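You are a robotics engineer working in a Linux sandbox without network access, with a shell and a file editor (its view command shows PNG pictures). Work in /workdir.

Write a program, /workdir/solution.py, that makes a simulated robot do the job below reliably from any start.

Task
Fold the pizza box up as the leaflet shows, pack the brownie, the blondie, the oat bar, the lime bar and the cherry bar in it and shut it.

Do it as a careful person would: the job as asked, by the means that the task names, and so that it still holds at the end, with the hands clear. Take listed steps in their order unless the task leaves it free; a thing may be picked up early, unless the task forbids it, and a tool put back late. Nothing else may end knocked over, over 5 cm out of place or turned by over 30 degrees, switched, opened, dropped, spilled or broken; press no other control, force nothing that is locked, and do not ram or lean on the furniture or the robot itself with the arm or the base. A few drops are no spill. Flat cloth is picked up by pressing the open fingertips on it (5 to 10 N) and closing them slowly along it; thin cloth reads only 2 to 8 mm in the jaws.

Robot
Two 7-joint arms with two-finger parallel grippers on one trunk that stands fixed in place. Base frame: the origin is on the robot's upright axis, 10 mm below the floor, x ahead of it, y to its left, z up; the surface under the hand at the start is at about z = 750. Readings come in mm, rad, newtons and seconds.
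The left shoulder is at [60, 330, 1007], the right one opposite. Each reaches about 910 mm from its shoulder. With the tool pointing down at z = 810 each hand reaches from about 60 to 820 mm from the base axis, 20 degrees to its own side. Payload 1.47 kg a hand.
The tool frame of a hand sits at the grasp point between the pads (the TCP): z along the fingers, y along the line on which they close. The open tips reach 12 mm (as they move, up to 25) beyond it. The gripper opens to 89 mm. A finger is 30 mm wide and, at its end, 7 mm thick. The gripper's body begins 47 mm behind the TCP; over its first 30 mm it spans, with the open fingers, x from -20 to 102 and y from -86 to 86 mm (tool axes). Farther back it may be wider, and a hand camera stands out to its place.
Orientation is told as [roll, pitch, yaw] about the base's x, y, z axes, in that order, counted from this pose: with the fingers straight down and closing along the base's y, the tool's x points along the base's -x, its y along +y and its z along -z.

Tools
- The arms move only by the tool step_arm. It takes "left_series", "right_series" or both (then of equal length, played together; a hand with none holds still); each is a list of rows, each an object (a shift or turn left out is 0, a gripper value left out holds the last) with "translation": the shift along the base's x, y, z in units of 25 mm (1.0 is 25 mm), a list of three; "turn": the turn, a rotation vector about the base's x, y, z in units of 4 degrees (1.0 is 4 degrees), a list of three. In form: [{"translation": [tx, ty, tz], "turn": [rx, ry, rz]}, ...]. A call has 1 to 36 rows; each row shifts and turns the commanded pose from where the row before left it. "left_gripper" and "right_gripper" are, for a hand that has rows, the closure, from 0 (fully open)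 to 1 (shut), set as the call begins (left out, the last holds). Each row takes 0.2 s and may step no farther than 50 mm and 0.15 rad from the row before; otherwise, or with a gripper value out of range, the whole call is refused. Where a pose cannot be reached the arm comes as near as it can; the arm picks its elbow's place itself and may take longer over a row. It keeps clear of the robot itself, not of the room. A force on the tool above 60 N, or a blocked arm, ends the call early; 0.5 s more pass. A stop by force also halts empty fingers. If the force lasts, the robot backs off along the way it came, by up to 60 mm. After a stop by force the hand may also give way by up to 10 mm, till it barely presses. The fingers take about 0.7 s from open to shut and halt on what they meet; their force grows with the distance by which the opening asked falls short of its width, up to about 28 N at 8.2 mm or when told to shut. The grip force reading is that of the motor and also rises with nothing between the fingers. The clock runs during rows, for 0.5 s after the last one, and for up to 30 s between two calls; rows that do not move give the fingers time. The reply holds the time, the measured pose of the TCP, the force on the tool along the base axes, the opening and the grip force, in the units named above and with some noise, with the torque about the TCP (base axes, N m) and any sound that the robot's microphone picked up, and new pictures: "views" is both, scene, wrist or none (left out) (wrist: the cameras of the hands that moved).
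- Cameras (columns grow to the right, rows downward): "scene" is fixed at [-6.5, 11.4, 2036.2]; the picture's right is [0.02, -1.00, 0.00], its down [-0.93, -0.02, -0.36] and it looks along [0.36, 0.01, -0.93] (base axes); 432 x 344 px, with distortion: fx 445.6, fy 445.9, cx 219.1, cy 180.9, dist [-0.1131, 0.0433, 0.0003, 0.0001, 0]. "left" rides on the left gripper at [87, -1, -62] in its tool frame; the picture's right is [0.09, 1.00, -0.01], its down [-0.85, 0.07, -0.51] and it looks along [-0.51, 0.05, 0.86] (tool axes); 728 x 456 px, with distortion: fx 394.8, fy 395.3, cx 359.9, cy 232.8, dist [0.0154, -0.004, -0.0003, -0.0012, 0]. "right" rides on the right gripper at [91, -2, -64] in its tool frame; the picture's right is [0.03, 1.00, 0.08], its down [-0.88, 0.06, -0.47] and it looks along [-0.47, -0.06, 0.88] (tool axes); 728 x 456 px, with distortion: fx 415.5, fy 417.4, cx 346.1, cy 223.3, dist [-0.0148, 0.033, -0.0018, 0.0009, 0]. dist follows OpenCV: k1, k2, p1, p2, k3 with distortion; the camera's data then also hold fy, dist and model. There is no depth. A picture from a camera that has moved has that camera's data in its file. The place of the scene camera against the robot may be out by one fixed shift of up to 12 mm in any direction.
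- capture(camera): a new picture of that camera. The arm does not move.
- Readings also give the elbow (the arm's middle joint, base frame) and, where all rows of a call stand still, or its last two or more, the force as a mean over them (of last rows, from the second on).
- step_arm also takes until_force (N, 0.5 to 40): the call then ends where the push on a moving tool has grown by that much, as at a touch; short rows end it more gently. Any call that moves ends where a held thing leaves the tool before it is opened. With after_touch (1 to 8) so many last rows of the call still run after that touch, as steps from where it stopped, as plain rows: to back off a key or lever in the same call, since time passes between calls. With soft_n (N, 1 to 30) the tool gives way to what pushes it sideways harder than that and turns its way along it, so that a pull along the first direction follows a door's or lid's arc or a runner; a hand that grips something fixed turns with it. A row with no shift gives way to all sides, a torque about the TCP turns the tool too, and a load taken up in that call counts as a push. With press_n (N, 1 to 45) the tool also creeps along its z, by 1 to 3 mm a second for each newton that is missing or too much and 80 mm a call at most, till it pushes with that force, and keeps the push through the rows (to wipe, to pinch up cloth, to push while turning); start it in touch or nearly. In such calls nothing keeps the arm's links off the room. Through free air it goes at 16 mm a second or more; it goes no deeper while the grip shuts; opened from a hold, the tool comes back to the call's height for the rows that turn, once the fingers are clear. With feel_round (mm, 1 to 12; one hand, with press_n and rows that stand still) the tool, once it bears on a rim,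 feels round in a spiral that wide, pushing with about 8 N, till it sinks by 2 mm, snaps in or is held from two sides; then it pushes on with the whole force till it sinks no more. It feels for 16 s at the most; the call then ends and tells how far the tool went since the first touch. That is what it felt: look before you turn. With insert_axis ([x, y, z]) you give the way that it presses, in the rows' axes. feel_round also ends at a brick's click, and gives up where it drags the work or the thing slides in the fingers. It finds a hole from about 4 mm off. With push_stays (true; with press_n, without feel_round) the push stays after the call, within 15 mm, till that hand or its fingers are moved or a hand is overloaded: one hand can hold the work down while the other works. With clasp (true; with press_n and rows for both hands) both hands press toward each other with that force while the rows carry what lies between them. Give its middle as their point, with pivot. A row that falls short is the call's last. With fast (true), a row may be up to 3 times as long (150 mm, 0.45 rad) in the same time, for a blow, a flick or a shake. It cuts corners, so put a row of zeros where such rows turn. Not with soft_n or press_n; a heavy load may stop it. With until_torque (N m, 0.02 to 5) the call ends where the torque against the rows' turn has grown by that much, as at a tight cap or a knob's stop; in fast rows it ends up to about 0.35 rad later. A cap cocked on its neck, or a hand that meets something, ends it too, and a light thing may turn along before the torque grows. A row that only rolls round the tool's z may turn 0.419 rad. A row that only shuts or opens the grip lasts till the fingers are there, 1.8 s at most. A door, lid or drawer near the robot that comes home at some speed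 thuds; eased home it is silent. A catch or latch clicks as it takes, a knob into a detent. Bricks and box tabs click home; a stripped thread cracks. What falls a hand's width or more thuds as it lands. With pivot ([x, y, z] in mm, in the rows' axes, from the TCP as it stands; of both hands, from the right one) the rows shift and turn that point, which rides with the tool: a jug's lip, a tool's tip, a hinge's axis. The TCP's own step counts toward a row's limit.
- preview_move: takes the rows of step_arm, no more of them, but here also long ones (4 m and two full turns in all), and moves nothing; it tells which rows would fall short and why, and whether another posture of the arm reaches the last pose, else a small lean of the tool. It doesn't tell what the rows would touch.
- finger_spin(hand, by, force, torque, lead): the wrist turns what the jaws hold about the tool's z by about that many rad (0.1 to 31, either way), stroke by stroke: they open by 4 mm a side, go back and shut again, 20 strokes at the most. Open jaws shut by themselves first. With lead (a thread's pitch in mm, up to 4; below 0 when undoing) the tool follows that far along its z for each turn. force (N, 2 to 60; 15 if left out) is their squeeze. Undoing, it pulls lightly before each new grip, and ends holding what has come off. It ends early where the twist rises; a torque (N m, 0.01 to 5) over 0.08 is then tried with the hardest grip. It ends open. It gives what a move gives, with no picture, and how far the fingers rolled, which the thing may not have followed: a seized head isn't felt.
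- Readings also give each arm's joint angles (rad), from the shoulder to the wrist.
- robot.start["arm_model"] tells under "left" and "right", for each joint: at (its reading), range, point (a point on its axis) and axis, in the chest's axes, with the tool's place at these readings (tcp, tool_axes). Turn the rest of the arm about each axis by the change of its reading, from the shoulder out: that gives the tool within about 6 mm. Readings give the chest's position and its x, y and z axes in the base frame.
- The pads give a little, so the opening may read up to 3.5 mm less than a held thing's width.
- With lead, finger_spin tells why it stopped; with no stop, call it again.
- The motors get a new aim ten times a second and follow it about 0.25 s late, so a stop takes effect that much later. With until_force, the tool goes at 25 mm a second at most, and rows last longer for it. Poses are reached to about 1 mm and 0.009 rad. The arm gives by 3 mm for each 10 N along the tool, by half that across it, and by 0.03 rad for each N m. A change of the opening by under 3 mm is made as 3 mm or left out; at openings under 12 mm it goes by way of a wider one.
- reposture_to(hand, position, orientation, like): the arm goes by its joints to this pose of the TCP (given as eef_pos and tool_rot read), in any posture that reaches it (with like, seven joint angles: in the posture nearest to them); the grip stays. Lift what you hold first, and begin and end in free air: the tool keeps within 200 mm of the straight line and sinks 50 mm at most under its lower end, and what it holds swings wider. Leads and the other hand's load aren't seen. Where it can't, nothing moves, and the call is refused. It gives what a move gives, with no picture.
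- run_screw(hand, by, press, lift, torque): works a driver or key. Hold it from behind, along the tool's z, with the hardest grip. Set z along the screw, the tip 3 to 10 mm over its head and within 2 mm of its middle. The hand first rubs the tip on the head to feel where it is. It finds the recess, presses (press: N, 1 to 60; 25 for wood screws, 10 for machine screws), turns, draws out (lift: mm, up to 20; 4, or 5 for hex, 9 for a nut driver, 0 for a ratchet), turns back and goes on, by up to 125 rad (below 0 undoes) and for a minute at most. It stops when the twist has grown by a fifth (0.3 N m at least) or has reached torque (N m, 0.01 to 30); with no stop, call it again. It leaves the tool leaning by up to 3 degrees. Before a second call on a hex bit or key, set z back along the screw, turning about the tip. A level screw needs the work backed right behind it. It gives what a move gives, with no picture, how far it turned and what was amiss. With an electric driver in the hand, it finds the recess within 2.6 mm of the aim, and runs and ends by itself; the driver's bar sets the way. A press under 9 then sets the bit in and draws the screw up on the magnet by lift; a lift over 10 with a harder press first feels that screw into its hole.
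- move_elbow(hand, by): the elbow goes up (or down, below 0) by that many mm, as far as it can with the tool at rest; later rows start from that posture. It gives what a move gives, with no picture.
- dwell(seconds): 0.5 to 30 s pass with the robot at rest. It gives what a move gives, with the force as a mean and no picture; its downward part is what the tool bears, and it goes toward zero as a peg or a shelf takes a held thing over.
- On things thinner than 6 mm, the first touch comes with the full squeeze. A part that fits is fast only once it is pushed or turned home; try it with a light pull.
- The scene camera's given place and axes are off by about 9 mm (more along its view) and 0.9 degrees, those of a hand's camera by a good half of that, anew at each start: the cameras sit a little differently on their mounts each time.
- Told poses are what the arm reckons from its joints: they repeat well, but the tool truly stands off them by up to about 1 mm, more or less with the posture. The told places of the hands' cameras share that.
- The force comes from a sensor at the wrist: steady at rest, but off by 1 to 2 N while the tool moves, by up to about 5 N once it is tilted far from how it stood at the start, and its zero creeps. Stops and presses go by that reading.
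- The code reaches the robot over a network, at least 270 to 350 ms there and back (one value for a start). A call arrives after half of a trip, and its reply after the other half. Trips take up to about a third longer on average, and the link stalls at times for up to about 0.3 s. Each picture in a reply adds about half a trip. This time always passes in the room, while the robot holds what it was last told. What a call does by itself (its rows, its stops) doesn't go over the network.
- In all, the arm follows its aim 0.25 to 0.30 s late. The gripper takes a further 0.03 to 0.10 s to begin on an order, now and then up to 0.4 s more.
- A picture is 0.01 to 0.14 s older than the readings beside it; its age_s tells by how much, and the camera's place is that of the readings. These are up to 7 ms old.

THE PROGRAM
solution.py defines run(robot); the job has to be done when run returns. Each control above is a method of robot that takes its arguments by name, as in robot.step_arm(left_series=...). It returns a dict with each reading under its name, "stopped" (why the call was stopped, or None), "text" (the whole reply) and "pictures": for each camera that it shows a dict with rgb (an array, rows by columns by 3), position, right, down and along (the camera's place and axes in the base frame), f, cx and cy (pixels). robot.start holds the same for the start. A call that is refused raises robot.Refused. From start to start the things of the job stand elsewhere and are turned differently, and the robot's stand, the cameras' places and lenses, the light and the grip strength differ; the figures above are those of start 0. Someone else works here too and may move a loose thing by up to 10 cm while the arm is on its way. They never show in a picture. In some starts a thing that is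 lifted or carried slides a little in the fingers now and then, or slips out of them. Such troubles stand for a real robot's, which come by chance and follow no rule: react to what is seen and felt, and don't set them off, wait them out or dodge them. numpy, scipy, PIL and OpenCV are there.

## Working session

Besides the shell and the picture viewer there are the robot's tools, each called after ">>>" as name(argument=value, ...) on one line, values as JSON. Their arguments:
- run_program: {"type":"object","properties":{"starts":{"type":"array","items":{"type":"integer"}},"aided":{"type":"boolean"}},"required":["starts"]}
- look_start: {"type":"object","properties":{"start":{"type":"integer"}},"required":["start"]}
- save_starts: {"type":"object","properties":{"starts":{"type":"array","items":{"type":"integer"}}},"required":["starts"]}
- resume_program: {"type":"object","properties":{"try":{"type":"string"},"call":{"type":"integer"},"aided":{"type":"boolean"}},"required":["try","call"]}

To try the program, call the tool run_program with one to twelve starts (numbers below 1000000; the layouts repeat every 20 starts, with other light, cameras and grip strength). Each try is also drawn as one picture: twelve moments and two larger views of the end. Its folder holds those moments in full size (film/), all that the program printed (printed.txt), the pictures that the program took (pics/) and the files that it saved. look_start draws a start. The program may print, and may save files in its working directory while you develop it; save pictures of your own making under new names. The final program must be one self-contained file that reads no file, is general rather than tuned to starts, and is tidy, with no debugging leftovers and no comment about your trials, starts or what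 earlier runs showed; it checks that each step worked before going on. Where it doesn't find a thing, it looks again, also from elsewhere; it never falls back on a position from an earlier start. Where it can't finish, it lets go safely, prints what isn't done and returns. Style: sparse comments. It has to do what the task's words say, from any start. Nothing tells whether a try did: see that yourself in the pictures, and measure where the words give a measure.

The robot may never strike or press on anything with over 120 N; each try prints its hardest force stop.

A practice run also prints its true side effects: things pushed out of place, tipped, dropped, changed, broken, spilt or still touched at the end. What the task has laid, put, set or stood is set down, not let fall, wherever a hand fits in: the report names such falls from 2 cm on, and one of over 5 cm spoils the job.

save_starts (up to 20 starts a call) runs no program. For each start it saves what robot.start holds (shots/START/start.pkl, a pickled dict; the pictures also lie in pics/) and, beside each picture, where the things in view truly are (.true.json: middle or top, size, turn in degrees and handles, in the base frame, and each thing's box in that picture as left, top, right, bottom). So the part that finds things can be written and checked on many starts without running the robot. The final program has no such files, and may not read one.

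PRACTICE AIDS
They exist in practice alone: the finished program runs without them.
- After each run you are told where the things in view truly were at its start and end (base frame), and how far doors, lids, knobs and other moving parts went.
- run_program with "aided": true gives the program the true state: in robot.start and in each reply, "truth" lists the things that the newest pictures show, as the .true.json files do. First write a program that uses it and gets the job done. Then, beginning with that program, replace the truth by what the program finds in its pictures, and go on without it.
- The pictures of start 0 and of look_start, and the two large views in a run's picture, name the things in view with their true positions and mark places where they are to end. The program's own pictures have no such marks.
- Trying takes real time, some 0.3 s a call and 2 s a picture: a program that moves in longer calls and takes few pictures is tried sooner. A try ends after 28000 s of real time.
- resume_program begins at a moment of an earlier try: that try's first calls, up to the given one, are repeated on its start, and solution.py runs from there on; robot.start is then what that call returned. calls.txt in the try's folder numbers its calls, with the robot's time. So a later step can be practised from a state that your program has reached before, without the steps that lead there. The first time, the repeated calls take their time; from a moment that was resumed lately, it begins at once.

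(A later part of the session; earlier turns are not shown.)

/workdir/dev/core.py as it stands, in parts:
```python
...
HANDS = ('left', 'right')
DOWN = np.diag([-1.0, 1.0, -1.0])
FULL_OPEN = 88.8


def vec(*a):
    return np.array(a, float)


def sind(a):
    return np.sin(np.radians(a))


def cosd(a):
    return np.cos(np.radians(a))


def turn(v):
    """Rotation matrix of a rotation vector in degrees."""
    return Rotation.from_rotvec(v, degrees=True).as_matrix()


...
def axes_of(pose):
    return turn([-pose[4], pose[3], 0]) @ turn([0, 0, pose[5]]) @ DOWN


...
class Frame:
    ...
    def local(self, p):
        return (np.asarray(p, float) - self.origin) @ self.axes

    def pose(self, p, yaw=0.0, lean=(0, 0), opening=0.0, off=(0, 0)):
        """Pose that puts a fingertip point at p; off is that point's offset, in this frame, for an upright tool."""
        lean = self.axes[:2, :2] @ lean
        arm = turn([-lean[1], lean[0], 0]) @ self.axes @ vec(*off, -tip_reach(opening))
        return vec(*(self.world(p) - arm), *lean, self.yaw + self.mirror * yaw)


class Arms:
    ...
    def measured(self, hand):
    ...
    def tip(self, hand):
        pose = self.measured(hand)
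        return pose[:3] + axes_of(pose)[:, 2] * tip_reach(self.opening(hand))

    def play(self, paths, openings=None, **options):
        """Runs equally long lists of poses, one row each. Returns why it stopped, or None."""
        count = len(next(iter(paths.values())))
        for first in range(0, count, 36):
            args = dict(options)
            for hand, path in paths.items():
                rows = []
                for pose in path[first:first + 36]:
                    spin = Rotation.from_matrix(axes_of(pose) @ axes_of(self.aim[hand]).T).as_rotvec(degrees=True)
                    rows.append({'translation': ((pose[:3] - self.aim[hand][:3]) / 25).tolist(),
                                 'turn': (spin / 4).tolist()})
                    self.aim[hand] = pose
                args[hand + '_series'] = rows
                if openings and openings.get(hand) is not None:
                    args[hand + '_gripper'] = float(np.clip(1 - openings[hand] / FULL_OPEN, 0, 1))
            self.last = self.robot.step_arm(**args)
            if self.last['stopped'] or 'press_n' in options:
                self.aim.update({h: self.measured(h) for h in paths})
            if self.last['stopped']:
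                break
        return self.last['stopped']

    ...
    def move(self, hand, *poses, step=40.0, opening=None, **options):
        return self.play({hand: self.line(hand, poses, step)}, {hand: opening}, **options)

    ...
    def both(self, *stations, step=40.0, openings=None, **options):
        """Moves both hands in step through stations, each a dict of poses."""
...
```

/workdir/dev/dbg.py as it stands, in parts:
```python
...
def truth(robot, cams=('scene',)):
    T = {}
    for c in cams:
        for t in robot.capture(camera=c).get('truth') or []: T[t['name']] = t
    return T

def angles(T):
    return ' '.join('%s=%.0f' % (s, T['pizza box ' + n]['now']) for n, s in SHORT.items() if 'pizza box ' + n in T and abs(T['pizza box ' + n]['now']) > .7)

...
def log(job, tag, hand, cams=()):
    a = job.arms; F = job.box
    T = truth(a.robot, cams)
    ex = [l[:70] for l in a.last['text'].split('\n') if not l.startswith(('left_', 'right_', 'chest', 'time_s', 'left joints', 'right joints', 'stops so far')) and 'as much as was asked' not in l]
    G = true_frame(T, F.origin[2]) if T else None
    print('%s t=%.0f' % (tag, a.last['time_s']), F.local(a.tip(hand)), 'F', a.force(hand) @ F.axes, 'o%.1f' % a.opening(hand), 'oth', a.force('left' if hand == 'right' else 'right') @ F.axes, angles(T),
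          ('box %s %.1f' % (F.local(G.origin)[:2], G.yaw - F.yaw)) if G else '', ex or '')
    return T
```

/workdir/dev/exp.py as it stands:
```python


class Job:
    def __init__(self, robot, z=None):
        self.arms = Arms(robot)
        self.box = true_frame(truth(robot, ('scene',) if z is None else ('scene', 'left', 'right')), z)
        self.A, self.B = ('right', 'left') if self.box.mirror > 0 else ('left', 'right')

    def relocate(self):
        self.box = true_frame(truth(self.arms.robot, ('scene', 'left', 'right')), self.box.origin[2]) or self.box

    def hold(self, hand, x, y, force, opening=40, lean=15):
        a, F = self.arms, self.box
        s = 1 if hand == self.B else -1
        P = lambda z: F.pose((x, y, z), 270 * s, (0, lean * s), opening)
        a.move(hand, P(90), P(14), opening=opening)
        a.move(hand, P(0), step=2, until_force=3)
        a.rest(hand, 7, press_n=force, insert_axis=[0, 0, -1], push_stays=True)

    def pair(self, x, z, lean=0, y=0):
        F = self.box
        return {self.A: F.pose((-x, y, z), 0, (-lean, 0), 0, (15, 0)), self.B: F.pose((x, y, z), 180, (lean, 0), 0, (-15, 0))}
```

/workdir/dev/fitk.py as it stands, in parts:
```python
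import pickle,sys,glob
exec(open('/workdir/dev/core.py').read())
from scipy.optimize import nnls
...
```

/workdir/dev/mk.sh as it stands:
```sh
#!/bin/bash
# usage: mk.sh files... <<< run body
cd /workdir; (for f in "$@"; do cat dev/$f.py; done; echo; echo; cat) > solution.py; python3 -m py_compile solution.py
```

```bash
cd /workdir && python3 - <<'EOF'
s=open('dev/core.py').read()
s=s.replace("FULL_OPEN = 88.8\n","FULL_OPEN = 88.8\nJOINT_GIVE = np.array([0.56, 0.95, 1.57, 1.41, 0.75, 1.03, 1.0]) * 1e-6  # rad per N mm\n")
s=s.replace("    def play(self","""    def give(self, hand, force):
        \"\"\"How far a force on the fingertips moves the hand off its aim, as a pose difference.\"\"\"
        model = self.robot.start['arm_model'][hand]
        spin, shift, points, axes = np.eye(3), np.zeros(3), [], []
        for point, axis, at, now in zip(model['point'], model['axis'], model['at'], self.last[hand + '_joint angles']):
            points.append(spin @ point + shift)
            axes.append(spin @ axis)
            joint = turn(axes[-1] * np.degrees(now - at))
            spin, shift = joint @ spin, joint @ (shift - points[-1]) + points[-1]
        jacobian = np.hstack([np.cross(axes, spin @ model['tcp'] + shift - points), axes]).T
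        load = np.r_[force, np.cross(axes_of(self.aim[hand])[:, 2] * 22, force)]
        d = jacobian @ (JOINT_GIVE * (load @ jacobian)) + load * vec(0.18, 0.18, 0.24, 3e-5, 3e-5, 3e-5)
        return vec(*d[:3], *np.degrees([d[4], -d[3], d[5]]))

    def play(self""")
open('dev/core.py','w').write(s)
s=open('dev/dbg.py').read()
s=s.replace("    T = truth(a.robot, cams)\n","    T = {t['name']: t for t in a.last.get('truth') or []} if a.last.get('pictures') else {}\n    T.update(truth(a.robot, cams))\n").replace("'%s=%.0f'","'%s=%.1f'")
open('dev/dbg.py','w').write(s)
EOF
dev/mk.sh core dbg exp <<'EOF'
def run(robot):
    j = Job(robot); a = j.arms; A, B = j.A, j.B; F = j.box
    a.both(j.pair(139, 150), j.pair(139, 10), openings={A: 0, B: 0})
    off = {h: a.aim[h] - a.measured(h) for h in HANDS}; print(off)
    def arc(t, n, down=0, lean=0):
        S = j.pair(86.5 + 48 * cosd(t) + 1.5 * sind(t), 1.5 + 48 * sind(t) - 1.5 * cosd(t), lean)
        f = 3.5 * min(1, t / 9)
        return {h: S[h] + off[h] - a.give(h, F.axes @ vec(s * (n * cosd(t) + f * sind(t)), 0, n * sind(t) - f * cosd(t) + down)) for h, s in ((A, -1), (B, 1))}
    a.both({h: p + off[h] for h, p in j.pair(138, -1).items()})
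    a.both(arc(0, 0, 3), arc(0, 8, 3), arc(0, 18, 3), arc(0, 28, 2), views='wrist'); log(j, 'in', A); log(j, 'in', B)
    for ts in ((0, 3, 6), (9, 12), (15, 18), (22, 26), (31, 36)):
        a.both(*[arc(t, 28) for t in ts], views='wrist'); log(j, 'up%d' % ts[-1], A); log(j, 'up', B)
    a.both(j.pair(142, 20), step=6, views='wrist'); log(j, 'rel', A)
EOF
```

```text
(no output)
```

>>> run_program(starts=[6], aided=true)

```text
start 6: the program ran to its end; ended at 21 s after 10 calls; force stops 0; side effects: the hand isn't clear of brownie; picture: runs/022_start6/film.png
truly, at the start (base frame, mm): pizza box middle [460.0, -27.0, 734.0], turned 0.0 degrees; brownie middle [668.0, -16.0, 755.0], turned -3.0 degrees; pizza box inside top [460.0, -25.0, 736.0], turned 0.0 degrees; blondie middle [692.0, -168.0, 755.0], turned 16.0 degrees; oat bar middle [666.0, 146.0, 755.0], turned 142.0 degrees; lime bar middle [681.0, 62.0, 756.0], turned 172.0 degrees; cherry bar middle [694.0, -77.0, 756.0], turned 20.0 degrees; pizza box right lid wing middle [563.0, 202.0, 734.0], turned to 0.0 degrees (shut 90.0, open 0.0); pizza box lid middle [462.0, 199.0, 734.0], turned to 0.0 degrees (shut 90.0, open 0.0); pizza box right back ear middle [572.0, 87.0, 734.0], turned to 0.0 degrees (shut 90.0, open 0.0); pizza box back wall middle [461.0, 89.0, 734.0], turned to -0.0 degrees (shut 90.0, open 0.0); pizza box lid flap middle [463.0, 305.0, 734.0], turned to 0.0 degrees (shut 90.0, open 0.0); pizza box left lid wing middle [362.0, 203.0, 734.0], turned to 0.0 degrees (shut 90.0, open 0.0); pizza box inner wall middle [459.0, -197.0, 734.0], turned to 0.0 degrees (shut 90.0, open 0.0); pizza box left back ear middle [351.0, 89.0, 734.0], turned to 0.0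 degrees (shut 90.0, open 0.0); pizza box wall top middle [459.0, -170.0, 734.0], turned to -0.0 degrees (shut 90.0, open 0.0)
truly, at the end (base frame, mm): pizza box middle [456.0, -26.0, 734.0], turned -1.0 degrees; brownie middle [668.0, -16.0, 755.0], turned -3.0 degrees; pizza box inside top [456.0, -25.0, 736.0], turned -1.0 degrees; blondie middle [692.0, -168.0, 755.0], turned 16.0 degrees; oat bar middle [666.0, 146.0, 755.0], turned 142.0 degrees; lime bar middle [681.0, 62.0, 756.0], turned 172.0 degrees; cherry bar middle [694.0, -77.0, 756.0], turned 20.0 degrees; pizza box left side middle [346.0, -25.0, 740.0], turned to 13.7 degrees (shut 90.0, open 0.0); pizza box right side middle [566.0, -28.0, 738.0], turned to 10.1 degrees (shut 90.0, open 0.0); marble slab middle [678.0, -3.0, 738.0], turned -87.0 degrees; pizza box left back ear middle [348.0, 90.0, 740.0], turned to 0.0 degrees (shut 90.0, open 0.0); pizza box left front ear middle [345.0, -143.0, 740.0], turned to 0.0 degrees (shut 90.0, open 0.0); pizza box right back ear middle [567.0, 88.0, 738.0], turned to 0.0 degrees (shut 90.0, open 0.0); pizza box right front ear middle [565.0, -145.0, 738.0], turned to 0.0 degrees (shut 90.0, open 0.0); pizza box back wall middle [457.0, 89.0, 734.0], turned to -0.0 degrees (shut 90.0, open 0.0); pizza box front wall middle [455.0, -142.0, 734.0], turned to 0.0 degrees (shut 90.0, open 0.0)
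truly, parts that move: pizza box right lid wing turns from 90 (shut) to 0 (open) degrees: 0 at the start, 0 to 0 on the way, 0 at the end; pizza box lid turns from 90 (shut) to 0 (open) degrees: 0 at the start, 0 to 0 on the way, 0 at the end; pizza box right back ear turns from 90 (shut) to 0 (open) degrees: 0 at the start, 0 to 0 on the way, 0 at the end; pizza box back wall turns from 90 (shut) to 0 (open) degrees: -0 at the start, -1 to -0 on the way, -0 at the end; pizza box lid flap turns from 90 (shut) to 0 (open) degrees: 0 at the start, 0 to 0 on the way, 0 at the end; pizza box left lid wing turns from 90 (shut) to 0 (open) degrees: 0 at the start, 0 to 0 on the way, 0 at the end; pizza box inner wall turns from 90 (shut) to 0 (open) degrees: 0 at the start, 0 to 0 on the way, 0 at the end; pizza box left back ear turns from 90 (shut) to 0 (open) degrees: 0 at the start, 0 to 0 on the way, 0 at the end
{'left': array([-0.9,  0.2,  1. , -0.2, -0.1, -0.2]), 'right': array([-0.9, -1. ,  1.5,  0.1, -0. ,  0. ])}
in t=10 [-149.4   -0.3    0.1] F [-26.9   0.6   0. ] o0.0 oth [27.7  0.1  3.6]  box [-0.3 -0.1] -0.1 
in t=10 [149.    0.1  -0.3] F [27.7  0.1  3.6] o0.0 oth [-26.9   0.6   0. ]  box [-0.3 -0.1] -0.1 
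up6 t=12 [-149.5   -0.     5. ] F [-29.3   0.2  -0.1] o0.0 oth [29.8 -0.  -0.4]  box [-0.5  0.5] 0.2 
up t=12 [148.9   0.8   2.1] F [29.8 -0.  -0.4] o0.0 oth [-29.3   0.2  -0.1]  box [-0.5  0.5] 0.2 
up12 t=13 [-150.2   -0.4    8.9] F [-29.7  -0.1   0.2] o0.0 oth [30.  -0.  -0.4] Ls=3.4 bw=-1.0 box [-1.3  0.4] 0.3 
up t=13 [148.1   0.9   5.7] F [30.  -0.  -0.4] o0.0 oth [-29.7  -0.1   0.2] Ls=3.4 bw=-1.0 box [-1.3  0.4] 0.3 
up18 t=15 [-148.7   -0.5   13.4] F [-29.3   0.7   2.2] o0.0 oth [29.2 -0.2  1. ] Ls=16.2 Rs=12.4 box [-1.5  0.4] 0.2 
up t=15 [146.8   0.9  10.1] F [29.2 -0.2  1. ] o0.0 oth [-29.3   0.7   2.2] Ls=16.2 Rs=12.4 box [-1.5  0.4] 0.2 
up26 t=17 [-146.3   -0.6   19.9] F [-27.6  -0.1   6.2] o0.0 oth [30.1 -1.2  4.7] Ls=24.7 Rs=21.1 box [-1.5  0.4] 0.2 
up t=17 [144.7   1.   17.2] F [30.1 -1.2  4.7] o0.0 oth [-27.6  -0.1   6.2] Ls=24.7 Rs=21.1 box [-1.5  0.4] 0.2 
up36 t=18 [-142.2   -0.6   27.1] F [-27.9  -0.1  12.4] o0.0 oth [28.8 -1.  10. ] Ls=34.9 Rs=31.1 box [-1.5  0.4] 0.2 
up t=18 [141.4   1.   24.8] F [28.8 -1.  10. ] o0.0 oth [-27.9  -0.1  12.4] Ls=34.9 Rs=31.1 box [-1.5  0.4] 0.2 
rel t=21 [-156.3    1.2   18.6] F [ 0.  -0.1  0. ] o0.0 oth [ 0.   0.  -0.4] Ls=13.7 Rs=10.1 box [-3.9  0.6] -0.1
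```

```bash
cd /workdir
dev/mk.sh core dbg exp <<'EOF'
def run(robot):
    j = Job(robot); a = j.arms; A, B = j.A, j.B; F = j.box
    a.both(j.pair(139, 150), j.pair(139, 10), openings={A: 0, B: 0})
    off = {h: a.aim[h] - a.measured(h) for h in HANDS}
    O = lambda S: {h: p + off[h] for h, p in S.items()}
    def arc(t, n, down=0, lean=0):
        S = j.pair(86.5 + 48 * cosd(t) + 1.5 * sind(t), 1.5 + 48 * sind(t) - 1.5 * cosd(t), lean)
        f = 3.5 * min(1, t / 9)
        return {h: S[h] + off[h] - a.give(h, F.axes @ vec(s * (n * cosd(t) + f * sind(t)), 0, n * sind(t) - f * cosd(t) + down)) for h, s in ((A, -1), (B, 1))}
    a.both(O(j.pair(138, -1)))
    a.both(arc(0, 0, 3, -2), arc(0, 8, 3, -2), arc(0, 18, 3, -2), arc(0, 28, 2, -2), *[arc(t, 28, 0, -2) for t in range(0, 43, 6)], views='wrist'); log(j, 'up', A); log(j, 'up', B)
    a.both(arc(42, 10), O(j.pair(126, 30)), O(j.pair(137, 20)), O(j.pair(137, 5)), step=8, views='wrist'); log(j, 'rel', A)
    def face(t, r=38, lean=0):
        if t < 90: return O(j.pair(86.5 + 48 * cosd(t) + 1.5 * sind(t) - 2, min(48 * sind(t) - 10, r), lean))
        return O(j.pair(86.5 + r * cosd(t) + 1.5 * sind(t) - 2 * sind(t), 1.5 + r * sind(t) - 1.5 * cosd(t) + 2 * cosd(t), lean))
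    a.both(*[face(t) for t in (20, 30, 40, 50, 60, 75, 90)], views='wrist'); log(j, '90', A); log(j, '90', B)
    a.both(*[face(t, 38, (t - 90) / 5) for t in (105, 120, 135)], views='wrist'); log(j, '135', A); log(j, '135', B)
    a.both(*[face(t, 38, 8) for t in (145, 155)], views='wrist'); log(j, '155', A); log(j, '155', B)
    a.both(*[face(t, 38, 8) for t in (165, 172)], views='both'); log(j, '172', A); log(j, '172', B)
    a.both(*[face(t, 38, 8) for t in (150, 130, 110, 90, 70)], views='both'); log(j, 'rel', A)
    a.both(j.pair(120, 110), views='both'); log(j, 'end', A)
EOF
```

```text
(no output)
```

>>> run_program(starts=[6], aided=true)

```text
start 6: the program ran to its end; ended at 28 s after 11 calls; force stops 0; side effects: none; picture: runs/023_start6/film.png
truly, at the start (base frame, mm): pizza box middle [460.0, -27.0, 734.0], turned 0.0 degrees; brownie middle [668.0, -16.0, 755.0], turned -3.0 degrees; pizza box inside top [460.0, -25.0, 736.0], turned 0.0 degrees; blondie middle [692.0, -168.0, 755.0], turned 16.0 degrees; oat bar middle [666.0, 146.0, 755.0], turned 142.0 degrees; lime bar middle [681.0, 62.0, 756.0], turned 172.0 degrees; cherry bar middle [694.0, -77.0, 756.0], turned 20.0 degrees; pizza box right lid wing middle [563.0, 202.0, 734.0], turned to 0.0 degrees (shut 90.0, open 0.0); pizza box lid middle [462.0, 199.0, 734.0], turned to 0.0 degrees (shut 90.0, open 0.0); pizza box right back ear middle [572.0, 87.0, 734.0], turned to 0.0 degrees (shut 90.0, open 0.0); pizza box back wall middle [461.0, 89.0, 734.0], turned to -0.0 degrees (shut 90.0, open 0.0); pizza box lid flap middle [463.0, 305.0, 734.0], turned to 0.0 degrees (shut 90.0, open 0.0); pizza box left lid wing middle [362.0, 203.0, 734.0], turned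 to 0.0 degrees (shut 90.0, open 0.0); pizza box inner wall middle [459.0, -197.0, 734.0], turned to 0.0 degrees (shut 90.0, open 0.0); pizza box left back ear middle [351.0, 89.0, 734.0], turned to 0.0 degrees (shut 90.0, open 0.0); pizza box wall top middle [459.0, -170.0, 734.0], turned to -0.0 degrees (shut 90.0, open 0.0)
truly, at the end (base frame, mm): pizza box middle [462.0, -26.0, 734.0], turned 1.0 degrees; brownie middle [668.0, -16.0, 755.0], turned -3.0 degrees; pizza box inside top [462.0, -24.0, 736.0], turned 1.0 degrees; blondie middle [692.0, -168.0, 755.0], turned 16.0 degrees; oat bar middle [666.0, 146.0, 755.0], turned 142.0 degrees; lime bar middle [681.0, 62.0, 756.0], turned 172.0 degrees; cherry bar middle [694.0, -77.0, 756.0], turned 20.0 degrees; pizza box right side middle [552.0, -25.0, 758.0], turned to 82.2 degrees (shut 90.0, open 0.0); pizza box left side middle [374.0, -26.0, 758.0], turned to 86.0 degrees (shut 90.0, open 0.0); marble slab middle [678.0, -3.0, 738.0], turned -87.0 degrees; pizza box left back ear middle [357.0, 83.0, 757.0], turned to -37.0 degrees (shut 90.0, open 0.0); pizza box right front ear middle [560.0, -141.0, 757.0], turned to -14.3 degrees (shut 90.0, open 0.0); pizza box left front ear middle [358.0, -138.0, 757.0], turned to -36.7 degrees (shut 90.0, open 0.0); pizza box right back ear middle [558.0, 90.0, 757.0], turned to -14.6 degrees (shut 90.0, open 0.0); pizza box front wall middle [464.0, -141.0, 734.0], turned to 0.0 degrees (shut 90.0, open 0.0); pizza box back wall middle [461.0, 90.0, 734.0], turned to -0.0 degrees (shut 90.0, open 0.0)
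truly, parts that move: pizza box right lid wing turns from 90 (shut) to 0 (open) degrees: 0 at the start, 0 to 0 on the way, 0 at the end; pizza box lid turns from 90 (shut) to 0 (open) degrees: 0 at the start, 0 to 0 on the way, 0 at the end; pizza box right back ear turns from 90 (shut) to 0 (open) degrees: 0 at the start, -24.8 to 0 on the way, -14.6 at the end; pizza box back wall turns from 90 (shut) to 0 (open) degrees: -0 at the start, -0 to -0 on the way, -0 at the end; pizza box lid flap turns from 90 (shut) to 0 (open) degrees: 0 at the start, 0 to 0 on the way, 0 at the end; pizza box left lid wing turns from 90 (shut) to 0 (open) degrees: 0 at the start, 0 to 0 on the way, 0 at the end; pizza box inner wall turns from 90 (shut) to 0 (open) degrees: 0 at the start, 0 to 0 on the way, -0 at the end; pizza box left back ear turns from 90 (shut) to 0 (open) degrees: 0 at the start, -61 to 0 on the way, -37 at the end
up t=11 [-139.7   -1.9   31. ] F [-24.2   0.1  12.4] o0.0 oth [25.7 -1.  12.3] Ls=39.3 Rs=37.5 box [-0.9  0.3] 0.7 
up t=11 [138.8   1.1  29.5] F [25.7 -1.  12.3] o0.0 oth [-24.2   0.1  12.4] Ls=39.3 Rs=37.5 box [-0.9  0.3] 0.7 
rel t=14 [-152.3   -0.7    4.7] F [ 0.  -0.1 -0.1] o0.0 oth [ 0.4 -0.4  0.2] Ls=15.9 Rs=15.2 box [1.1 0.5] 1.0 
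90 t=17 [-103.2   -0.3   38.6] F [-3.7 -0.   0.3] o0.0 oth [ 4.2 -0.6 -0.4] Ls=87.2 Rs=90.7 box [2.1 1.1] 1.1 
90 t=17 [104.5   0.2  41.7] F [ 4.2 -0.6 -0.4] o0.0 oth [-3.7 -0.   0.3] Ls=87.2 Rs=90.7 box [2.1 1.1] 1.1 
135 t=19 [-75.6   0.5  26.8] F [-3.1  0.9  3. ] o0.0 oth [2.8 0.2 3.2] Ls=132.3 Rs=132.8 box [2.1 1.1] 1.1 
135 t=19 [77.4 -0.1 29.3] F [2.8 0.2 3.2] o0.0 oth [-3.1  0.9  3. ] Ls=132.3 Rs=132.8 box [2.1 1.1] 1.1 
155 t=20 [-70.    0.8  20.9] F [-11.7  -4.1  17.9] o0.0 oth [ 4.7  0.7 10. ] Ls=144.9 Rs=140.6 Lfe=-16.5 Rfe=-7.5 Lbe=-16.7 Rbe=-7.7 box [2.1 1.1] 1.1 
155 t=20 [74.3 -0.3 25.1] F [ 4.7  0.7 10. ] o0.0 oth [-11.7  -4.1  17.9] Ls=144.9 Rs=140.6 Lfe=-16.5 Rfe=-7.5 Lbe=-16.7 Rbe=-7.7 box [2.1 1.1] 1.1 
172 t=22 [-65.5   0.8  13.2] F [-10.1  -4.7  22.9] o0.0 oth [ 5.5  0.7 17.6] Ls=158.6 Rs=147.4 Lfe=-60.7 Rfe=-24.5 Lbe=-61.0 Rbe=-24.8 box [2.1 1.3] 1.0 
172 t=22 [73.6 -1.5 20. ] F [ 5.5  0.7 17.6] o0.0 oth [-10.1  -4.7  22.9] Ls=158.6 Rs=147.4 Lfe=-60.7 Rfe=-24.5 Lbe=-61.0 Rbe=-24.8 box [2.1 1.3] 1.0 
rel t=24 [-117.3   -1.    32.7] F [ 0.2 -0.3  0.3] o0.0 oth [ 0.5 -0.4  0.1] Ls=86.1 Rs=82.4 Lfe=-36.7 Rfe=-14.3 Lbe=-37.0 Rbe=-14.6 box [2.1 1.3] 1.0 
end t=27 [-134.     0.9  108.8] F [ 0.1  0.  -0.1] o0.0 oth [ 0.2 -0.1  0. ] Ls=86.0 Rs=82.2 Lfe=-36.7 Rfe=-14.3 Lbe=-37.0 Rbe=-14.6 box [2.1 1.3] 1.0
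```

```bash
cd /workdir && ls runs/002_start0/pics runs/003_start6/pics | grep png | tr '\n' ' '; cat dev/mont.py; python3 dev/mont.py v/b.png 3 0.6 1 runs/002_start0/pics/*left.png runs/002_start0/pics/*right.png
```

```text
000_left.png 000_right.png 000_scene.png 001_left.png 002_left.png 003_left.png 005_left.png 006_left.png 007_left.png 009_left.png 010_left.png 011_left.png 013_left.png 014_left.png 015_left.png 017_left.png 017_right.png 018_left.png 018_right.png 020_left.png 020_right.png 020_scene.png 000_left.png 000_right.png 000_scene.png import sys,cv2,numpy as np
# usage: mont.py out cols scale flip files...
out,cols,scale,flip=sys.argv[1],int(sys.argv[2]),float(sys.argv[3]),int(sys.argv[4])
ims=[]
for f in sys.argv[5:]:
    im=cv2.imread(f)
    if flip and 'scene' not in f: im=im[::-1,::-1].copy()
    if ims: s=H/im.shape[0]
    else: s=scale
    im=cv2.resize(im,None,fx=s,fy=s,interpolation=cv2.INTER_AREA if s<1 else cv2.INTER_CUBIC)
    if not ims: H=im.shape[0]
    cv2.putText(im,f.split('/')[-1][:-4],(3,14),0,0.5,(0,255,255),1)
    ims.append(im)
W=max(i.shape[1] for i in ims);H=max(i.shape[0] for i in ims)
ims=[cv2.copyMakeBorder(i,0,H-i.shape[0],0,W-i.shape[1],0) for i in ims]
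while len(ims)%cols: ims.append(np.zeros_like(ims[0]))
cv2.imwrite(out,np.vstack([np.hstack(ims[i:i+cols]) for i in range(0,len(ims),cols)]))
```

View /workdir/v/b.png

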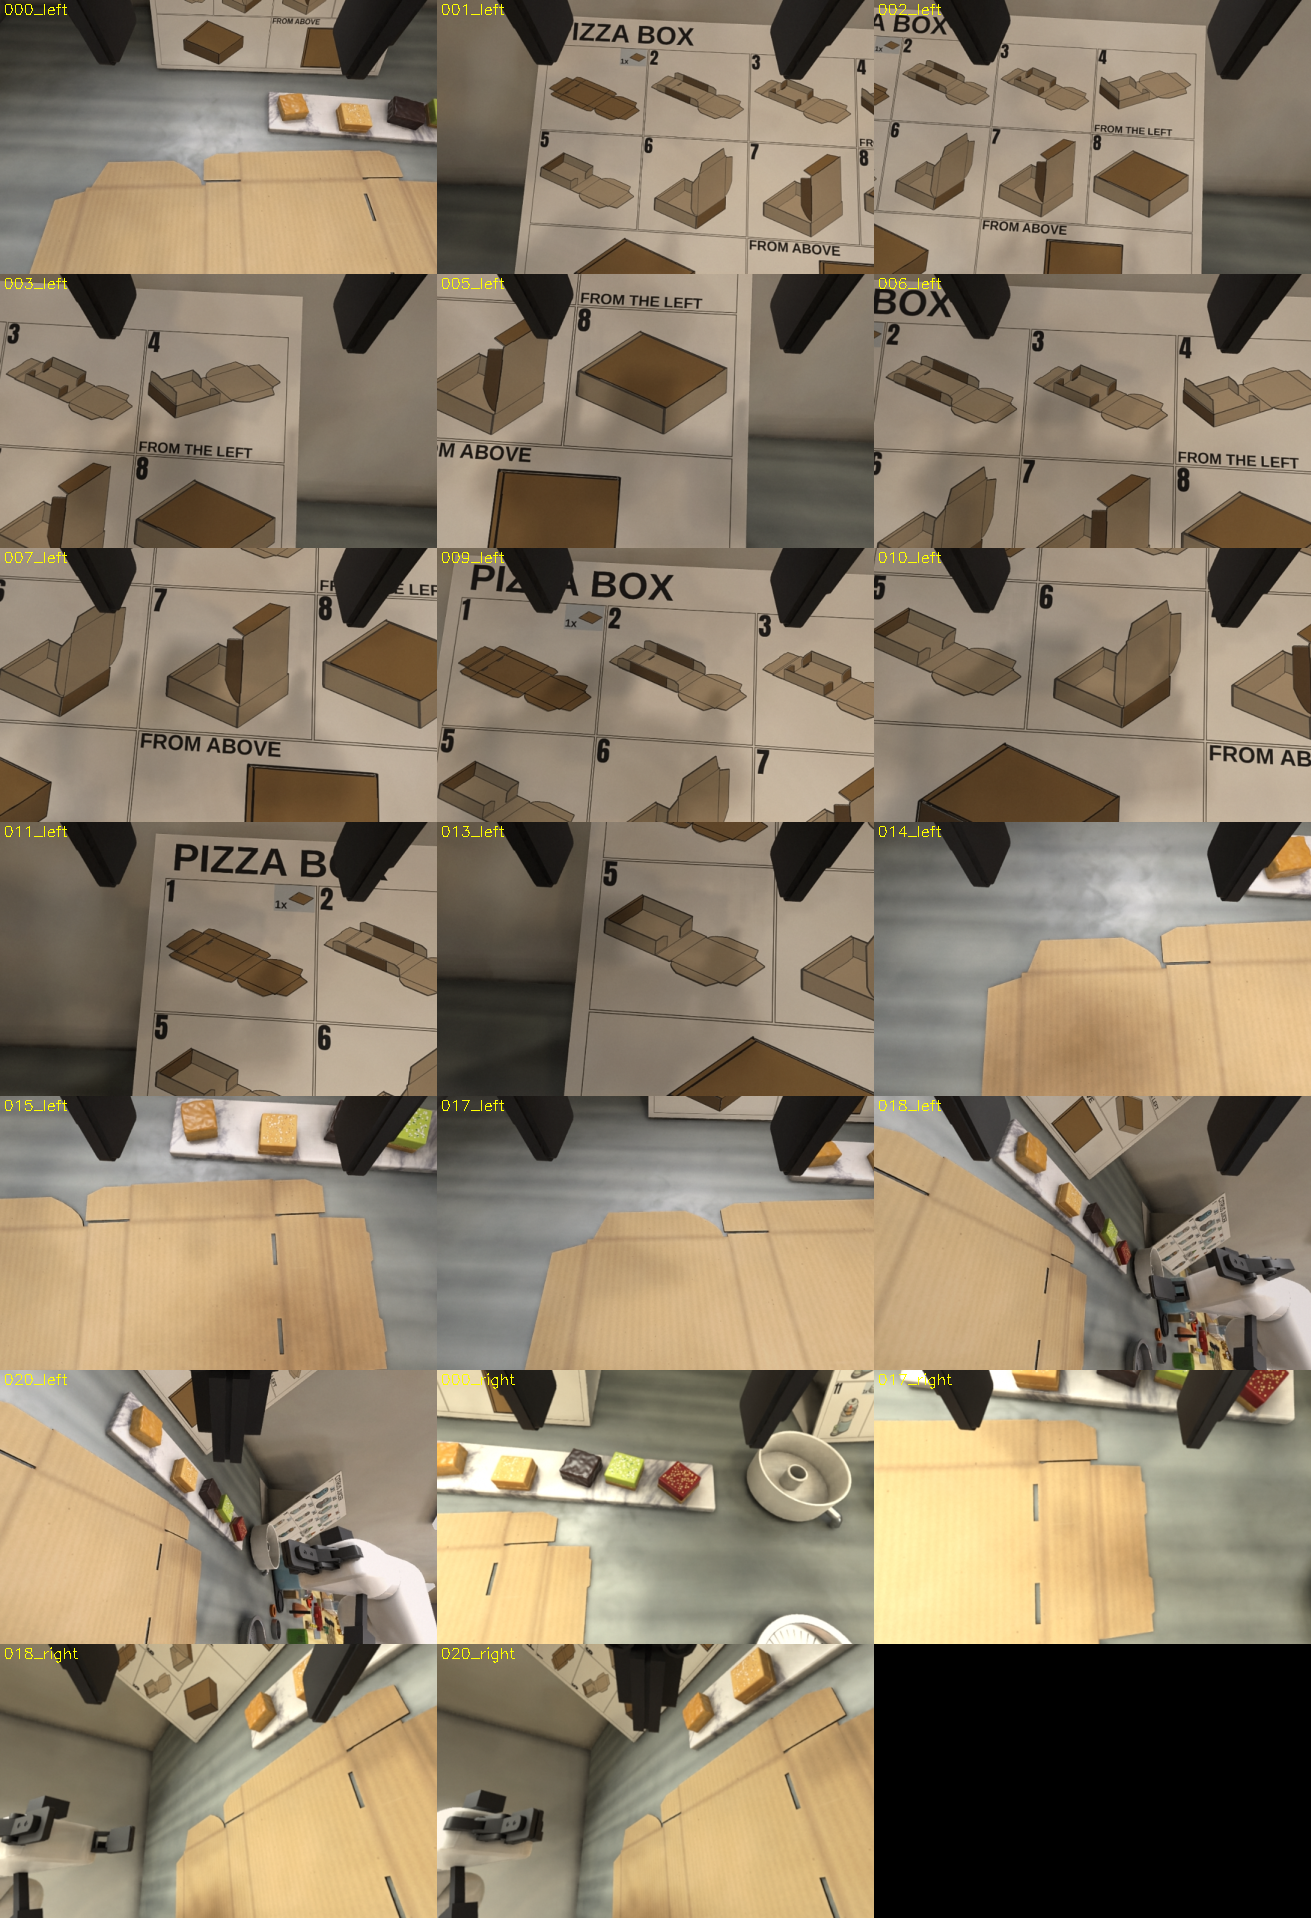

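```bash
cd /workdir && cat >> dev/exp.py <<'EOF'

    def press(self, hand, x, y, force, opening=40, lean=12):
        a, F = self.arms, self.box
        s = 1 if hand == self.B else -1
        P = lambda z: F.pose((x, y, z), 270 * s, (0, lean * s), opening, (0, 15 * s))
        a.move(hand, P(90), P(10), opening=opening)
        a.move(hand, P(3) - a.give(hand, vec(0, 0, force)), step=4)

    def ear_pose(self, s, end, e, z=22, r=38):
        n = vec(s * cosd(e), end * sind(e))
        p = vec(s * 88, end * 88) + r * vec(-s * sind(e), end * cosd(e)) + n * (1.5 + np.abs(n) @ (6, 15))
        return self.box.pose((*p, z), 270 * end)
EOF
dev/mk.sh core dbg exp <<'EOF'
def run(robot):
    j = Job(robot, 733); a = j.arms; A, B = j.A, j.B; F = j.box
    a.both({A: F.pose((-130, -120, 110), 0), B: F.pose((60, 200, 110), 220)})
    j.press(B, 0, 200, 15); log(j, 'hold', B)
    E = lambda e, z=22, s=-1: j.ear_pose(s, -1, e, z)
    a.move(A, E(-60, 90), E(-60))
    a.move(A, *[E(e) for e in range(-45, 1, 15)], views='wrist'); log(j, 'e0', A)
    a.move(A, *[E(e) for e in range(0, -61, -20)], views='wrist'); log(j, 'rel', A)
    lo = -60
    for top in (45, 90, 135, 150, 165):
        a.move(A, *[E(e) for e in np.linspace(lo, top, 8)], views='wrist'); log(j, 'e%d' % top, A)
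        lo = top * .4 - 20
        a.move(A, *[E(e) for e in np.linspace(top, lo, 5)], views='wrist'); log(j, 'rel', A)
    # push back from the inside
    I = lambda e, z=22: F.pose((*(vec(-88, -88) + 38 * vec(sind(e), -cosd(e)) - vec(-cosd(e), -sind(e)) * (1.5 + abs(cosd(e)) * 6 + abs(sind(e)) * 15)), z), -270)
    a.move(A, E(lo, 70), I(130, 70), I(130)); hi = 130
    for top in (75, 60, 30, 0):
        a.move(A, *[I(e) for e in np.linspace(hi, top, 6)], views='wrist'); log(j, 'back%d' % top, A)
        hi = 110
        a.move(A, *[I(e) for e in np.linspace(top, hi, 5)], views='wrist'); log(j, 'rel', A)
    a.move(A, I(hi, 80))
EOF
```

```text
(no output)
```

>>> resume_program(try="023_start6", call=11, aided=true)

```text
start 6: the program ran to its end; ended at 94 s after 30 calls; force stops 0; side effects: bake box lid is still touched; picture: runs/024_start6/film.png
truly, at the start (base frame, mm): pizza box middle [460.0, -27.0, 734.0], turned 0.0 degrees; brownie middle [668.0, -16.0, 755.0], turned -3.0 degrees; pizza box inside top [460.0, -25.0, 736.0], turned 0.0 degrees; blondie middle [692.0, -168.0, 755.0], turned 16.0 degrees; oat bar middle [666.0, 146.0, 755.0], turned 142.0 degrees; lime bar middle [681.0, 62.0, 756.0], turned 172.0 degrees; cherry bar middle [694.0, -77.0, 756.0], turned 20.0 degrees; pizza box right lid wing middle [563.0, 202.0, 734.0], turned to 0.0 degrees (shut 90.0, open 0.0); pizza box lid middle [462.0, 199.0, 734.0], turned to 0.0 degrees (shut 90.0, open 0.0); pizza box right back ear middle [572.0, 87.0, 734.0], turned to 0.0 degrees (shut 90.0, open 0.0); pizza box back wall middle [461.0, 89.0, 734.0], turned to -0.0 degrees (shut 90.0, open 0.0); pizza box lid flap middle [463.0, 305.0, 734.0], turned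 to 0.0 degrees (shut 90.0, open 0.0); pizza box left lid wing middle [362.0, 203.0, 734.0], turned to 0.0 degrees (shut 90.0, open 0.0); pizza box inner wall middle [459.0, -197.0, 734.0], turned to 0.0 degrees (shut 90.0, open 0.0); pizza box left back ear middle [351.0, 89.0, 734.0], turned to 0.0 degrees (shut 90.0, open 0.0); pizza box wall top middle [459.0, -170.0, 734.0], turned to -0.0 degrees (shut 90.0, open 0.0)
truly, at the end (base frame, mm): pizza box middle [462.0, -26.0, 734.0], turned 1.0 degrees; brownie middle [668.0, -16.0, 755.0], turned -3.0 degrees; pizza box inside top [462.0, -24.0, 736.0], turned 1.0 degrees; blondie middle [692.0, -168.0, 755.0], turned 16.0 degrees; oat bar middle [666.0, 146.0, 755.0], turned 142.0 degrees; lime bar middle [681.0, 62.0, 756.0], turned 172.0 degrees; cherry bar middle [694.0, -77.0, 756.0], turned 20.0 degrees; pizza box lid middle [460.0, 201.0, 734.0], turned to 0.0 degrees (shut 90.0, open 0.0); pizza box back wall middle [461.0, 90.0, 734.0], turned to -0.0 degrees (shut 90.0, open 0.0); pizza box left front ear middle [384.0, -142.0, 759.0], turned to 21.9 degrees (shut 90.0, open 0.0); pizza box left side middle [372.0, -26.0, 758.0], turned to 81.7 degrees (shut 90.0, open 0.0); pizza box left lid wing middle [359.0, 203.0, 734.0], turned to 0.0 degrees (shut 90.0, open 0.0); pizza box right lid wing middle [561.0, 205.0, 734.0], turned to 0.0 degrees (shut 90.0, open 0.0); pizza box right back ear middle [558.0, 90.0, 757.0], turned to -14.6 degrees (shut 90.0, open 0.0); pizza box front wall middle [464.0, -141.0, 734.0], turned to 0.0 degrees (shut 90.0, open 0.0); pizza box left back ear middle [355.0, 83.0, 755.0], turned to -37.0 degrees (shut 90.0, open 0.0)
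truly, parts that move: pizza box right lid wing turns from 90 (shut) to 0 (open) degrees: 0 at the start, 0 to 0 on the way, 0 at the end; pizza box lid turns from 90 (shut) to 0 (open) degrees: 0 at the start, 0 to 0 on the way, 0 at the end; pizza box right back ear turns from 90 (shut) to 0 (open) degrees: 0 at the start, -24.8 to 0 on the way, -14.6 at the end; pizza box back wall turns from 90 (shut) to 0 (open) degrees: -0 at the start, -0 to -0 on the way, -0 at the end; pizza box lid flap turns from 90 (shut) to 0 (open) degrees: 0 at the start, 0 to 0 on the way, 0 at the end; pizza box left lid wing turns from 90 (shut) to 0 (open) degrees: 0 at the start, 0 to 0 on the way, 0 at the end; pizza box inner wall turns from 90 (shut) to 0 (open) degrees: 0 at the start, 0 to 0 on the way, 0 at the end; pizza box left back ear turns from 90 (shut) to 0 (open) degrees: 0 at the start, -61 to 0 on the way, -37 at the end
hold t=36 [ -1.8 185.    5.6] F [-0.5 -1.1 10.9] o40.8 oth [0.  0.  0.1]   
e0 t=48 [ -96.1 -125.8   20.4] F [-0.7 -0.4 -0.2] o0.0 oth [-0.7 -0.8 11.5] Lfe=11.8 Rbe=-14.6 box [-0.1 -0. ] 0.1 
rel t=49 [-129.8  -91.6   20.1] F [0. 0. 0.] o0.0 oth [-0.4 -1.  10.9] Ls=86.1 Lfe=-2.4 Lbe=-37.0 Rbe=-14.6 box [-0.   0.1] 0.1 
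e45 t=52 [ -73.  -126.1   19.8] F [-0.6 -0.7  0. ] o0.0 oth [-0.5 -0.8 11.6] Lfe=42.2 Rbe=-14.6 box [-0.1 -0. ] 0.1 
rel t=54 [ -97.4 -124.5   20.3] F [0.  0.1 0.1] o0.0 oth [-0.5 -0.7 11. ] Lfe=8.9 Rbe=-14.6 box [-0.1 -0. ] 0.1 
e90 t=57 [ -50.  -103.4   20.3] F [ 0.1 -1.1  0.3] o0.0 oth [-0.4 -0.8 10.8] Ls=90.0 Lfe=92.2 box [-0.   0.1] 0.1 
rel t=59 [ -88.5 -126.9   20.6] F [ 0.   0.  -0.1] o0.0 oth [-0.4 -0.6 10.7] Lfe=46.1 Rbe=-14.6 box [-0.1 -0. ] 0.1 
e135 t=62 [-49.7 -71.8  20.2] F [ 0.3 -0.7  0.3] o0.0 oth [-0.3 -0.7 10.8] Ls=83.4 Lfe=135.8 box [-0.   0.1] 0.1 
rel t=64 [ -79.5 -127.4   19.8] F [ 0.1 -0.   0. ] o0.0 oth [-0.4 -0.2 10.7] Lfe=70.4 Rbe=-14.6 box [-0.1 -0. ] 0.1 
e150 t=66 [-56.7 -61.7  20.2] F [ 0.8 -0.5 -0.2] o0.0 oth [-0.2 -0.7 11. ] Ls=81.7 Lfe=150.7 Rbe=-14.6 box [-0.   0.1] 0.1 
rel t=68 [ -75.7 -127.1   20. ] F [ 0.   0.2 -0.1] o0.0 oth [-0.2 -0.5 11.1] Lfe=78.7 Rbe=-14.6 box [-0.1 -0. ] 0.1 
e165 t=71 [-67.8 -53.3  20.4] F [ 0.5 -0.5 -0.3] o0.0 oth [-0.5 -0.5 11.2] Ls=81.7 Lfe=169.2 Rbe=-14.6 box [-0.   0.1] 0.1 
rel t=73 [ -72.8 -125.5   19.9] F [0.1 0.1 0. ] o0.0 oth [-0.3 -0.2 10.9] Lfe=88.4 Rbe=-14.6 box [-0.1 -0. ] 0.1 
back75 t=77 [-46.7 -80.5  20.6] F [ 0.1 -0.   0. ] o0.0 oth [-0.2 -0.3 10.7] Ls=81.7 Lfe=75.5 box [-0.   0.1] 0.1 
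rel t=79 [-57.8 -57.9  20.5] F [-0.1  0.1 -0.2] o0.0 oth [-0.3 -0.3 11.1] Ls=81.7 Lfe=75.5 Rbe=-14.6 box [-0.   0.1] 0.1 
back60 t=82 [-46.8 -91.2  20.2] F [ 0.1 -0.2 -0.1] o0.0 oth [-0.3 -0.3 10.8] Ls=81.7 Lfe=60.7 box [-0.   0.1] 0.1 
rel t=84 [-57.7 -57.7  20.3] F [ 0.2  0.2 -0.1] o0.0 oth [-0.1 -0.5 10.7] Ls=81.7 Lfe=68.9 Rbe=-14.6 box [-0.   0.1] 0.1 
back30 t=86 [ -56.5 -113.5   20.3] F [0.5 0.1 0.3] o0.0 oth [-0.1 -0.3 10.7] Ls=81.7 Lfe=29.8 box [-0.   0.1] 0.1 
rel t=88 [-58.2 -57.6  20.5] F [0.1 0.1 0.1] o0.0 oth [-0.1 -0.5 10.8] Ls=81.7 Lfe=60.9 Rbe=-14.6 box [-0.   0.1] 0.1 
back0 t=90 [ -80.5 -125.1   20.6] F [0.6 0.4 0. ] o0.0 oth [-0.1 -0.2 10.5] Lfe=-8.9 Rbe=-14.6 box [-0.1 -0. ] 0.1 
rel t=92 [-58.4 -58.4  19.8] F [-0.2 -0.4  0.2] o0.0 oth [ 0.1 -0.7  9.8] Ls=81.7 Lfe=21.9 Rbe=-14.6 box [-0.   0.1] 0.1
```

```bash
cd /workdir
cat >> dev/exp.py <<'EOF'

    def ears(self, hand, end):
        a = self.arms
        for s in (-1, 1):
            E = lambda e, z=22: self.ear_pose(s, end, e, z)
            a.move(hand, E(-60, 75), E(-60), opening=0)
            a.move(hand, *[E(e) for e in range(-45, 166, 15)])
            a.move(hand, E(140), E(110), E(80), E(60), E(60, 75))

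    def up(self, hand, z=90):
        a = self.arms
        a.shift(hand, (0, 0, z - self.box.local(a.tip(hand))[2]))
EOF
dev/mk.sh core dbg exp <<'EOF'
def run(robot):
    j = Job(robot, 733); a = j.arms; A, B = j.A, j.B; F = j.box
    a.both({A: F.pose((-130, -120, 110), -270), B: F.pose((60, 200, 110), 270)})
    j.press(B, 0, 200, 15)
    j.ears(A, -1)
    j.press(A, 0, -170, 15); j.up(B)
    j.ears(B, 1)
    j.up(A)
    a.move(A, F.pose((0, -199, 60), -270, (0, 0), 0, (0, 15)), opening=0)
    j.press(B, 0, 65, 45); log(j, 'hold', B, ('scene', A, B))
EOF
```

```text
(no output)
```

>>> resume_program(try="023_start6", call=11, aided=true)

```text
start 6: the program ran to its end; ended at 89 s after 28 calls; force stops 0; side effects: bake box is still touched; picture: runs/025_start6/film.png
truly, at the start (base frame, mm): pizza box middle [460.0, -27.0, 734.0], turned 0.0 degrees; brownie middle [668.0, -16.0, 755.0], turned -3.0 degrees; pizza box inside top [460.0, -25.0, 736.0], turned 0.0 degrees; blondie middle [692.0, -168.0, 755.0], turned 16.0 degrees; oat bar middle [666.0, 146.0, 755.0], turned 142.0 degrees; lime bar middle [681.0, 62.0, 756.0], turned 172.0 degrees; cherry bar middle [694.0, -77.0, 756.0], turned 20.0 degrees; pizza box right lid wing middle [563.0, 202.0, 734.0], turned to 0.0 degrees (shut 90.0, open 0.0); pizza box lid middle [462.0, 199.0, 734.0], turned to 0.0 degrees (shut 90.0, open 0.0); pizza box right back ear middle [572.0, 87.0, 734.0], turned to 0.0 degrees (shut 90.0, open 0.0); pizza box back wall middle [461.0, 89.0, 734.0], turned to -0.0 degrees (shut 90.0, open 0.0); pizza box lid flap middle [463.0, 305.0, 734.0], turned to 0.0 degrees (shut 90.0, open 0.0); pizza box left lid wing middle [362.0, 203.0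, 734.0], turned to 0.0 degrees (shut 90.0, open 0.0); pizza box inner wall middle [459.0, -197.0, 734.0], turned to 0.0 degrees (shut 90.0, open 0.0); pizza box left back ear middle [351.0, 89.0, 734.0], turned to 0.0 degrees (shut 90.0, open 0.0); pizza box wall top middle [459.0, -170.0, 734.0], turned to -0.0 degrees (shut 90.0, open 0.0)
truly, at the end (base frame, mm): pizza box middle [462.0, -26.0, 734.0], turned 1.0 degrees; brownie middle [668.0, -16.0, 755.0], turned -3.0 degrees; pizza box inside top [462.0, -24.0, 736.0], turned 1.0 degrees; blondie middle [692.0, -168.0, 755.0], turned 16.0 degrees; oat bar middle [666.0, 146.0, 755.0], turned 142.0 degrees; lime bar middle [681.0, 62.0, 756.0], turned 172.0 degrees; cherry bar middle [694.0, -77.0, 756.0], turned 20.0 degrees; pizza box back wall middle [461.0, 90.0, 734.0], turned to 0.0 degrees (shut 90.0, open 0.0); pizza box left back ear middle [395.0, 65.0, 764.0], turned to 83.7 degrees (shut 90.0, open 0.0); pizza box right back ear middle [529.0, 67.0, 765.0], turned to 82.0 degrees (shut 90.0, open 0.0); pizza box inner wall middle [464.0, -196.0, 734.0], turned to 0.0 degrees (shut 90.0, open 0.0); pizza box left side middle [370.0, -27.0, 757.0], turned to 75.4 degrees (shut 90.0, open 0.0); pizza box wall top middle [464.0, -169.0, 734.0], turned to -0.0 degrees (shut 90.0, open 0.0); pizza box right side middle [556.0, -25.0, 757.0], turned to 72.9 degrees (shut 90.0, open 0.0); pizza box front wall middle [464.0, -141.0, 734.0], turned to 0.0 degrees (shut 90.0, open 0.0); pizza box left front ear middle [399.0, -116.0, 765.0], turned to 86.4 degrees (shut 90.0, open 0.0)
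truly, parts that move: pizza box right lid wing turns from 90 (shut) to 0 (open) degrees: 0 at the start, 0 to 0 on the way, 0 at the end; pizza box lid turns from 90 (shut) to 0 (open) degrees: 0 at the start, 0 to 0 on the way, 0 at the end; pizza box right back ear turns from 90 (shut) to 0 (open) degrees: 0 at the start, -14.6 to 159.4 on the way, 82 at the end; pizza box back wall turns from 90 (shut) to 0 (open) degrees: -0 at the start, -0.1 to -0 on the way, 0 at the end; pizza box lid flap turns from 90 (shut) to 0 (open) degrees: 0 at the start, 0 to 0 on the way, 0 at the end; pizza box left lid wing turns from 90 (shut) to 0 (open) degrees: 0 at the start, 0 to 0 on the way, 0 at the end; pizza box inner wall turns from 90 (shut) to 0 (open) degrees: 0 at the start, 0 to 0 on the way, 0 at the end; pizza box left back ear turns from 90 (shut) to 0 (open) degrees: 0 at the start, -37 to 162.1 on the way, 83.7 at the end
hold t=87 [-3.1 54.7  4.5] F [-0.1 -2.9 37.4] o44.8 oth [-0.1  0.  -0.2] Ls=75.4 Rs=72.9 Lfe=86.4 Lbe=83.7 Rbe=82.0 box [0. 0.] 0.0
```

```bash
cd /workdir && dev/mk.sh core dbg exp <<'EOF'
def run(robot):
    j = Job(robot, 733); a = j.arms; A, B = j.A, j.B; F = j.box
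    for s in (-1, 1):
        S = lambda x, z: F.pose((s * x, -70, z), -270, (0, 0), 0, (-s * 6, 0))
        a.move(A, S(112, 85), S(112, 34), S(85, 34), S(105, 34), S(105, 85), step=20)
    P = lambda y, z, lean=0: F.pose((0, y, z), -270, (0, lean), 0, (0, 15))
    a.move(A, P(-199, 85), P(-199, 8)); off = a.aim[A] - a.measured(A)
    a.move(A, P(-198, -1) + off)
    def arc(t, n, down=0):
        f = 3 * min(1, t / 9); L = 54
        return P(-139.5 - L * cosd(t) - 1.5 * sind(t), 1.5 + L * sind(t) - 1.5 * cosd(t), 2) + off - a.give(A, F.axes @ vec(0, -(n * cosd(t) + f * sind(t)), n * sind(t) - f * cosd(t) + down))
    a.move(A, arc(0, 0, 3), arc(0, 8, 3), arc(0, 15, 3), arc(0, 21, 2)); log(j, 'in', A)
    a.move(A, *[arc(t, 21) for t in range(0, 41, 8)], views='wrist'); log(j, 'up', A)
    a.move(A, arc(40, 8), P(-192, 30), P(-200, 20), step=8, views='wrist'); log(j, 'rel', A, [B])
    w = 24
    Q = lambda y, z, lean=0, o=w / 2 + 6: F.pose((0, y, z), -180, (0, -lean), w, (0, o)) + off
    a.move(A, P(-203, 30), Q(-203, 30), Q(-197, 4), opening=w, views='both'); log(j, 'ready', A)
    for ts in ((8, 14, 22, 30), (40, 50, 60), (70, 80, 88)):
        a.move(A, *[Q(-91.5 - 101 * cosd(t), 101 * sind(t) - 9, min(t, 60) / 4) for t in ts], views='both'); log(j, 'raise%d' % ts[-1], A)
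EOF
```

```text
(no output)
```

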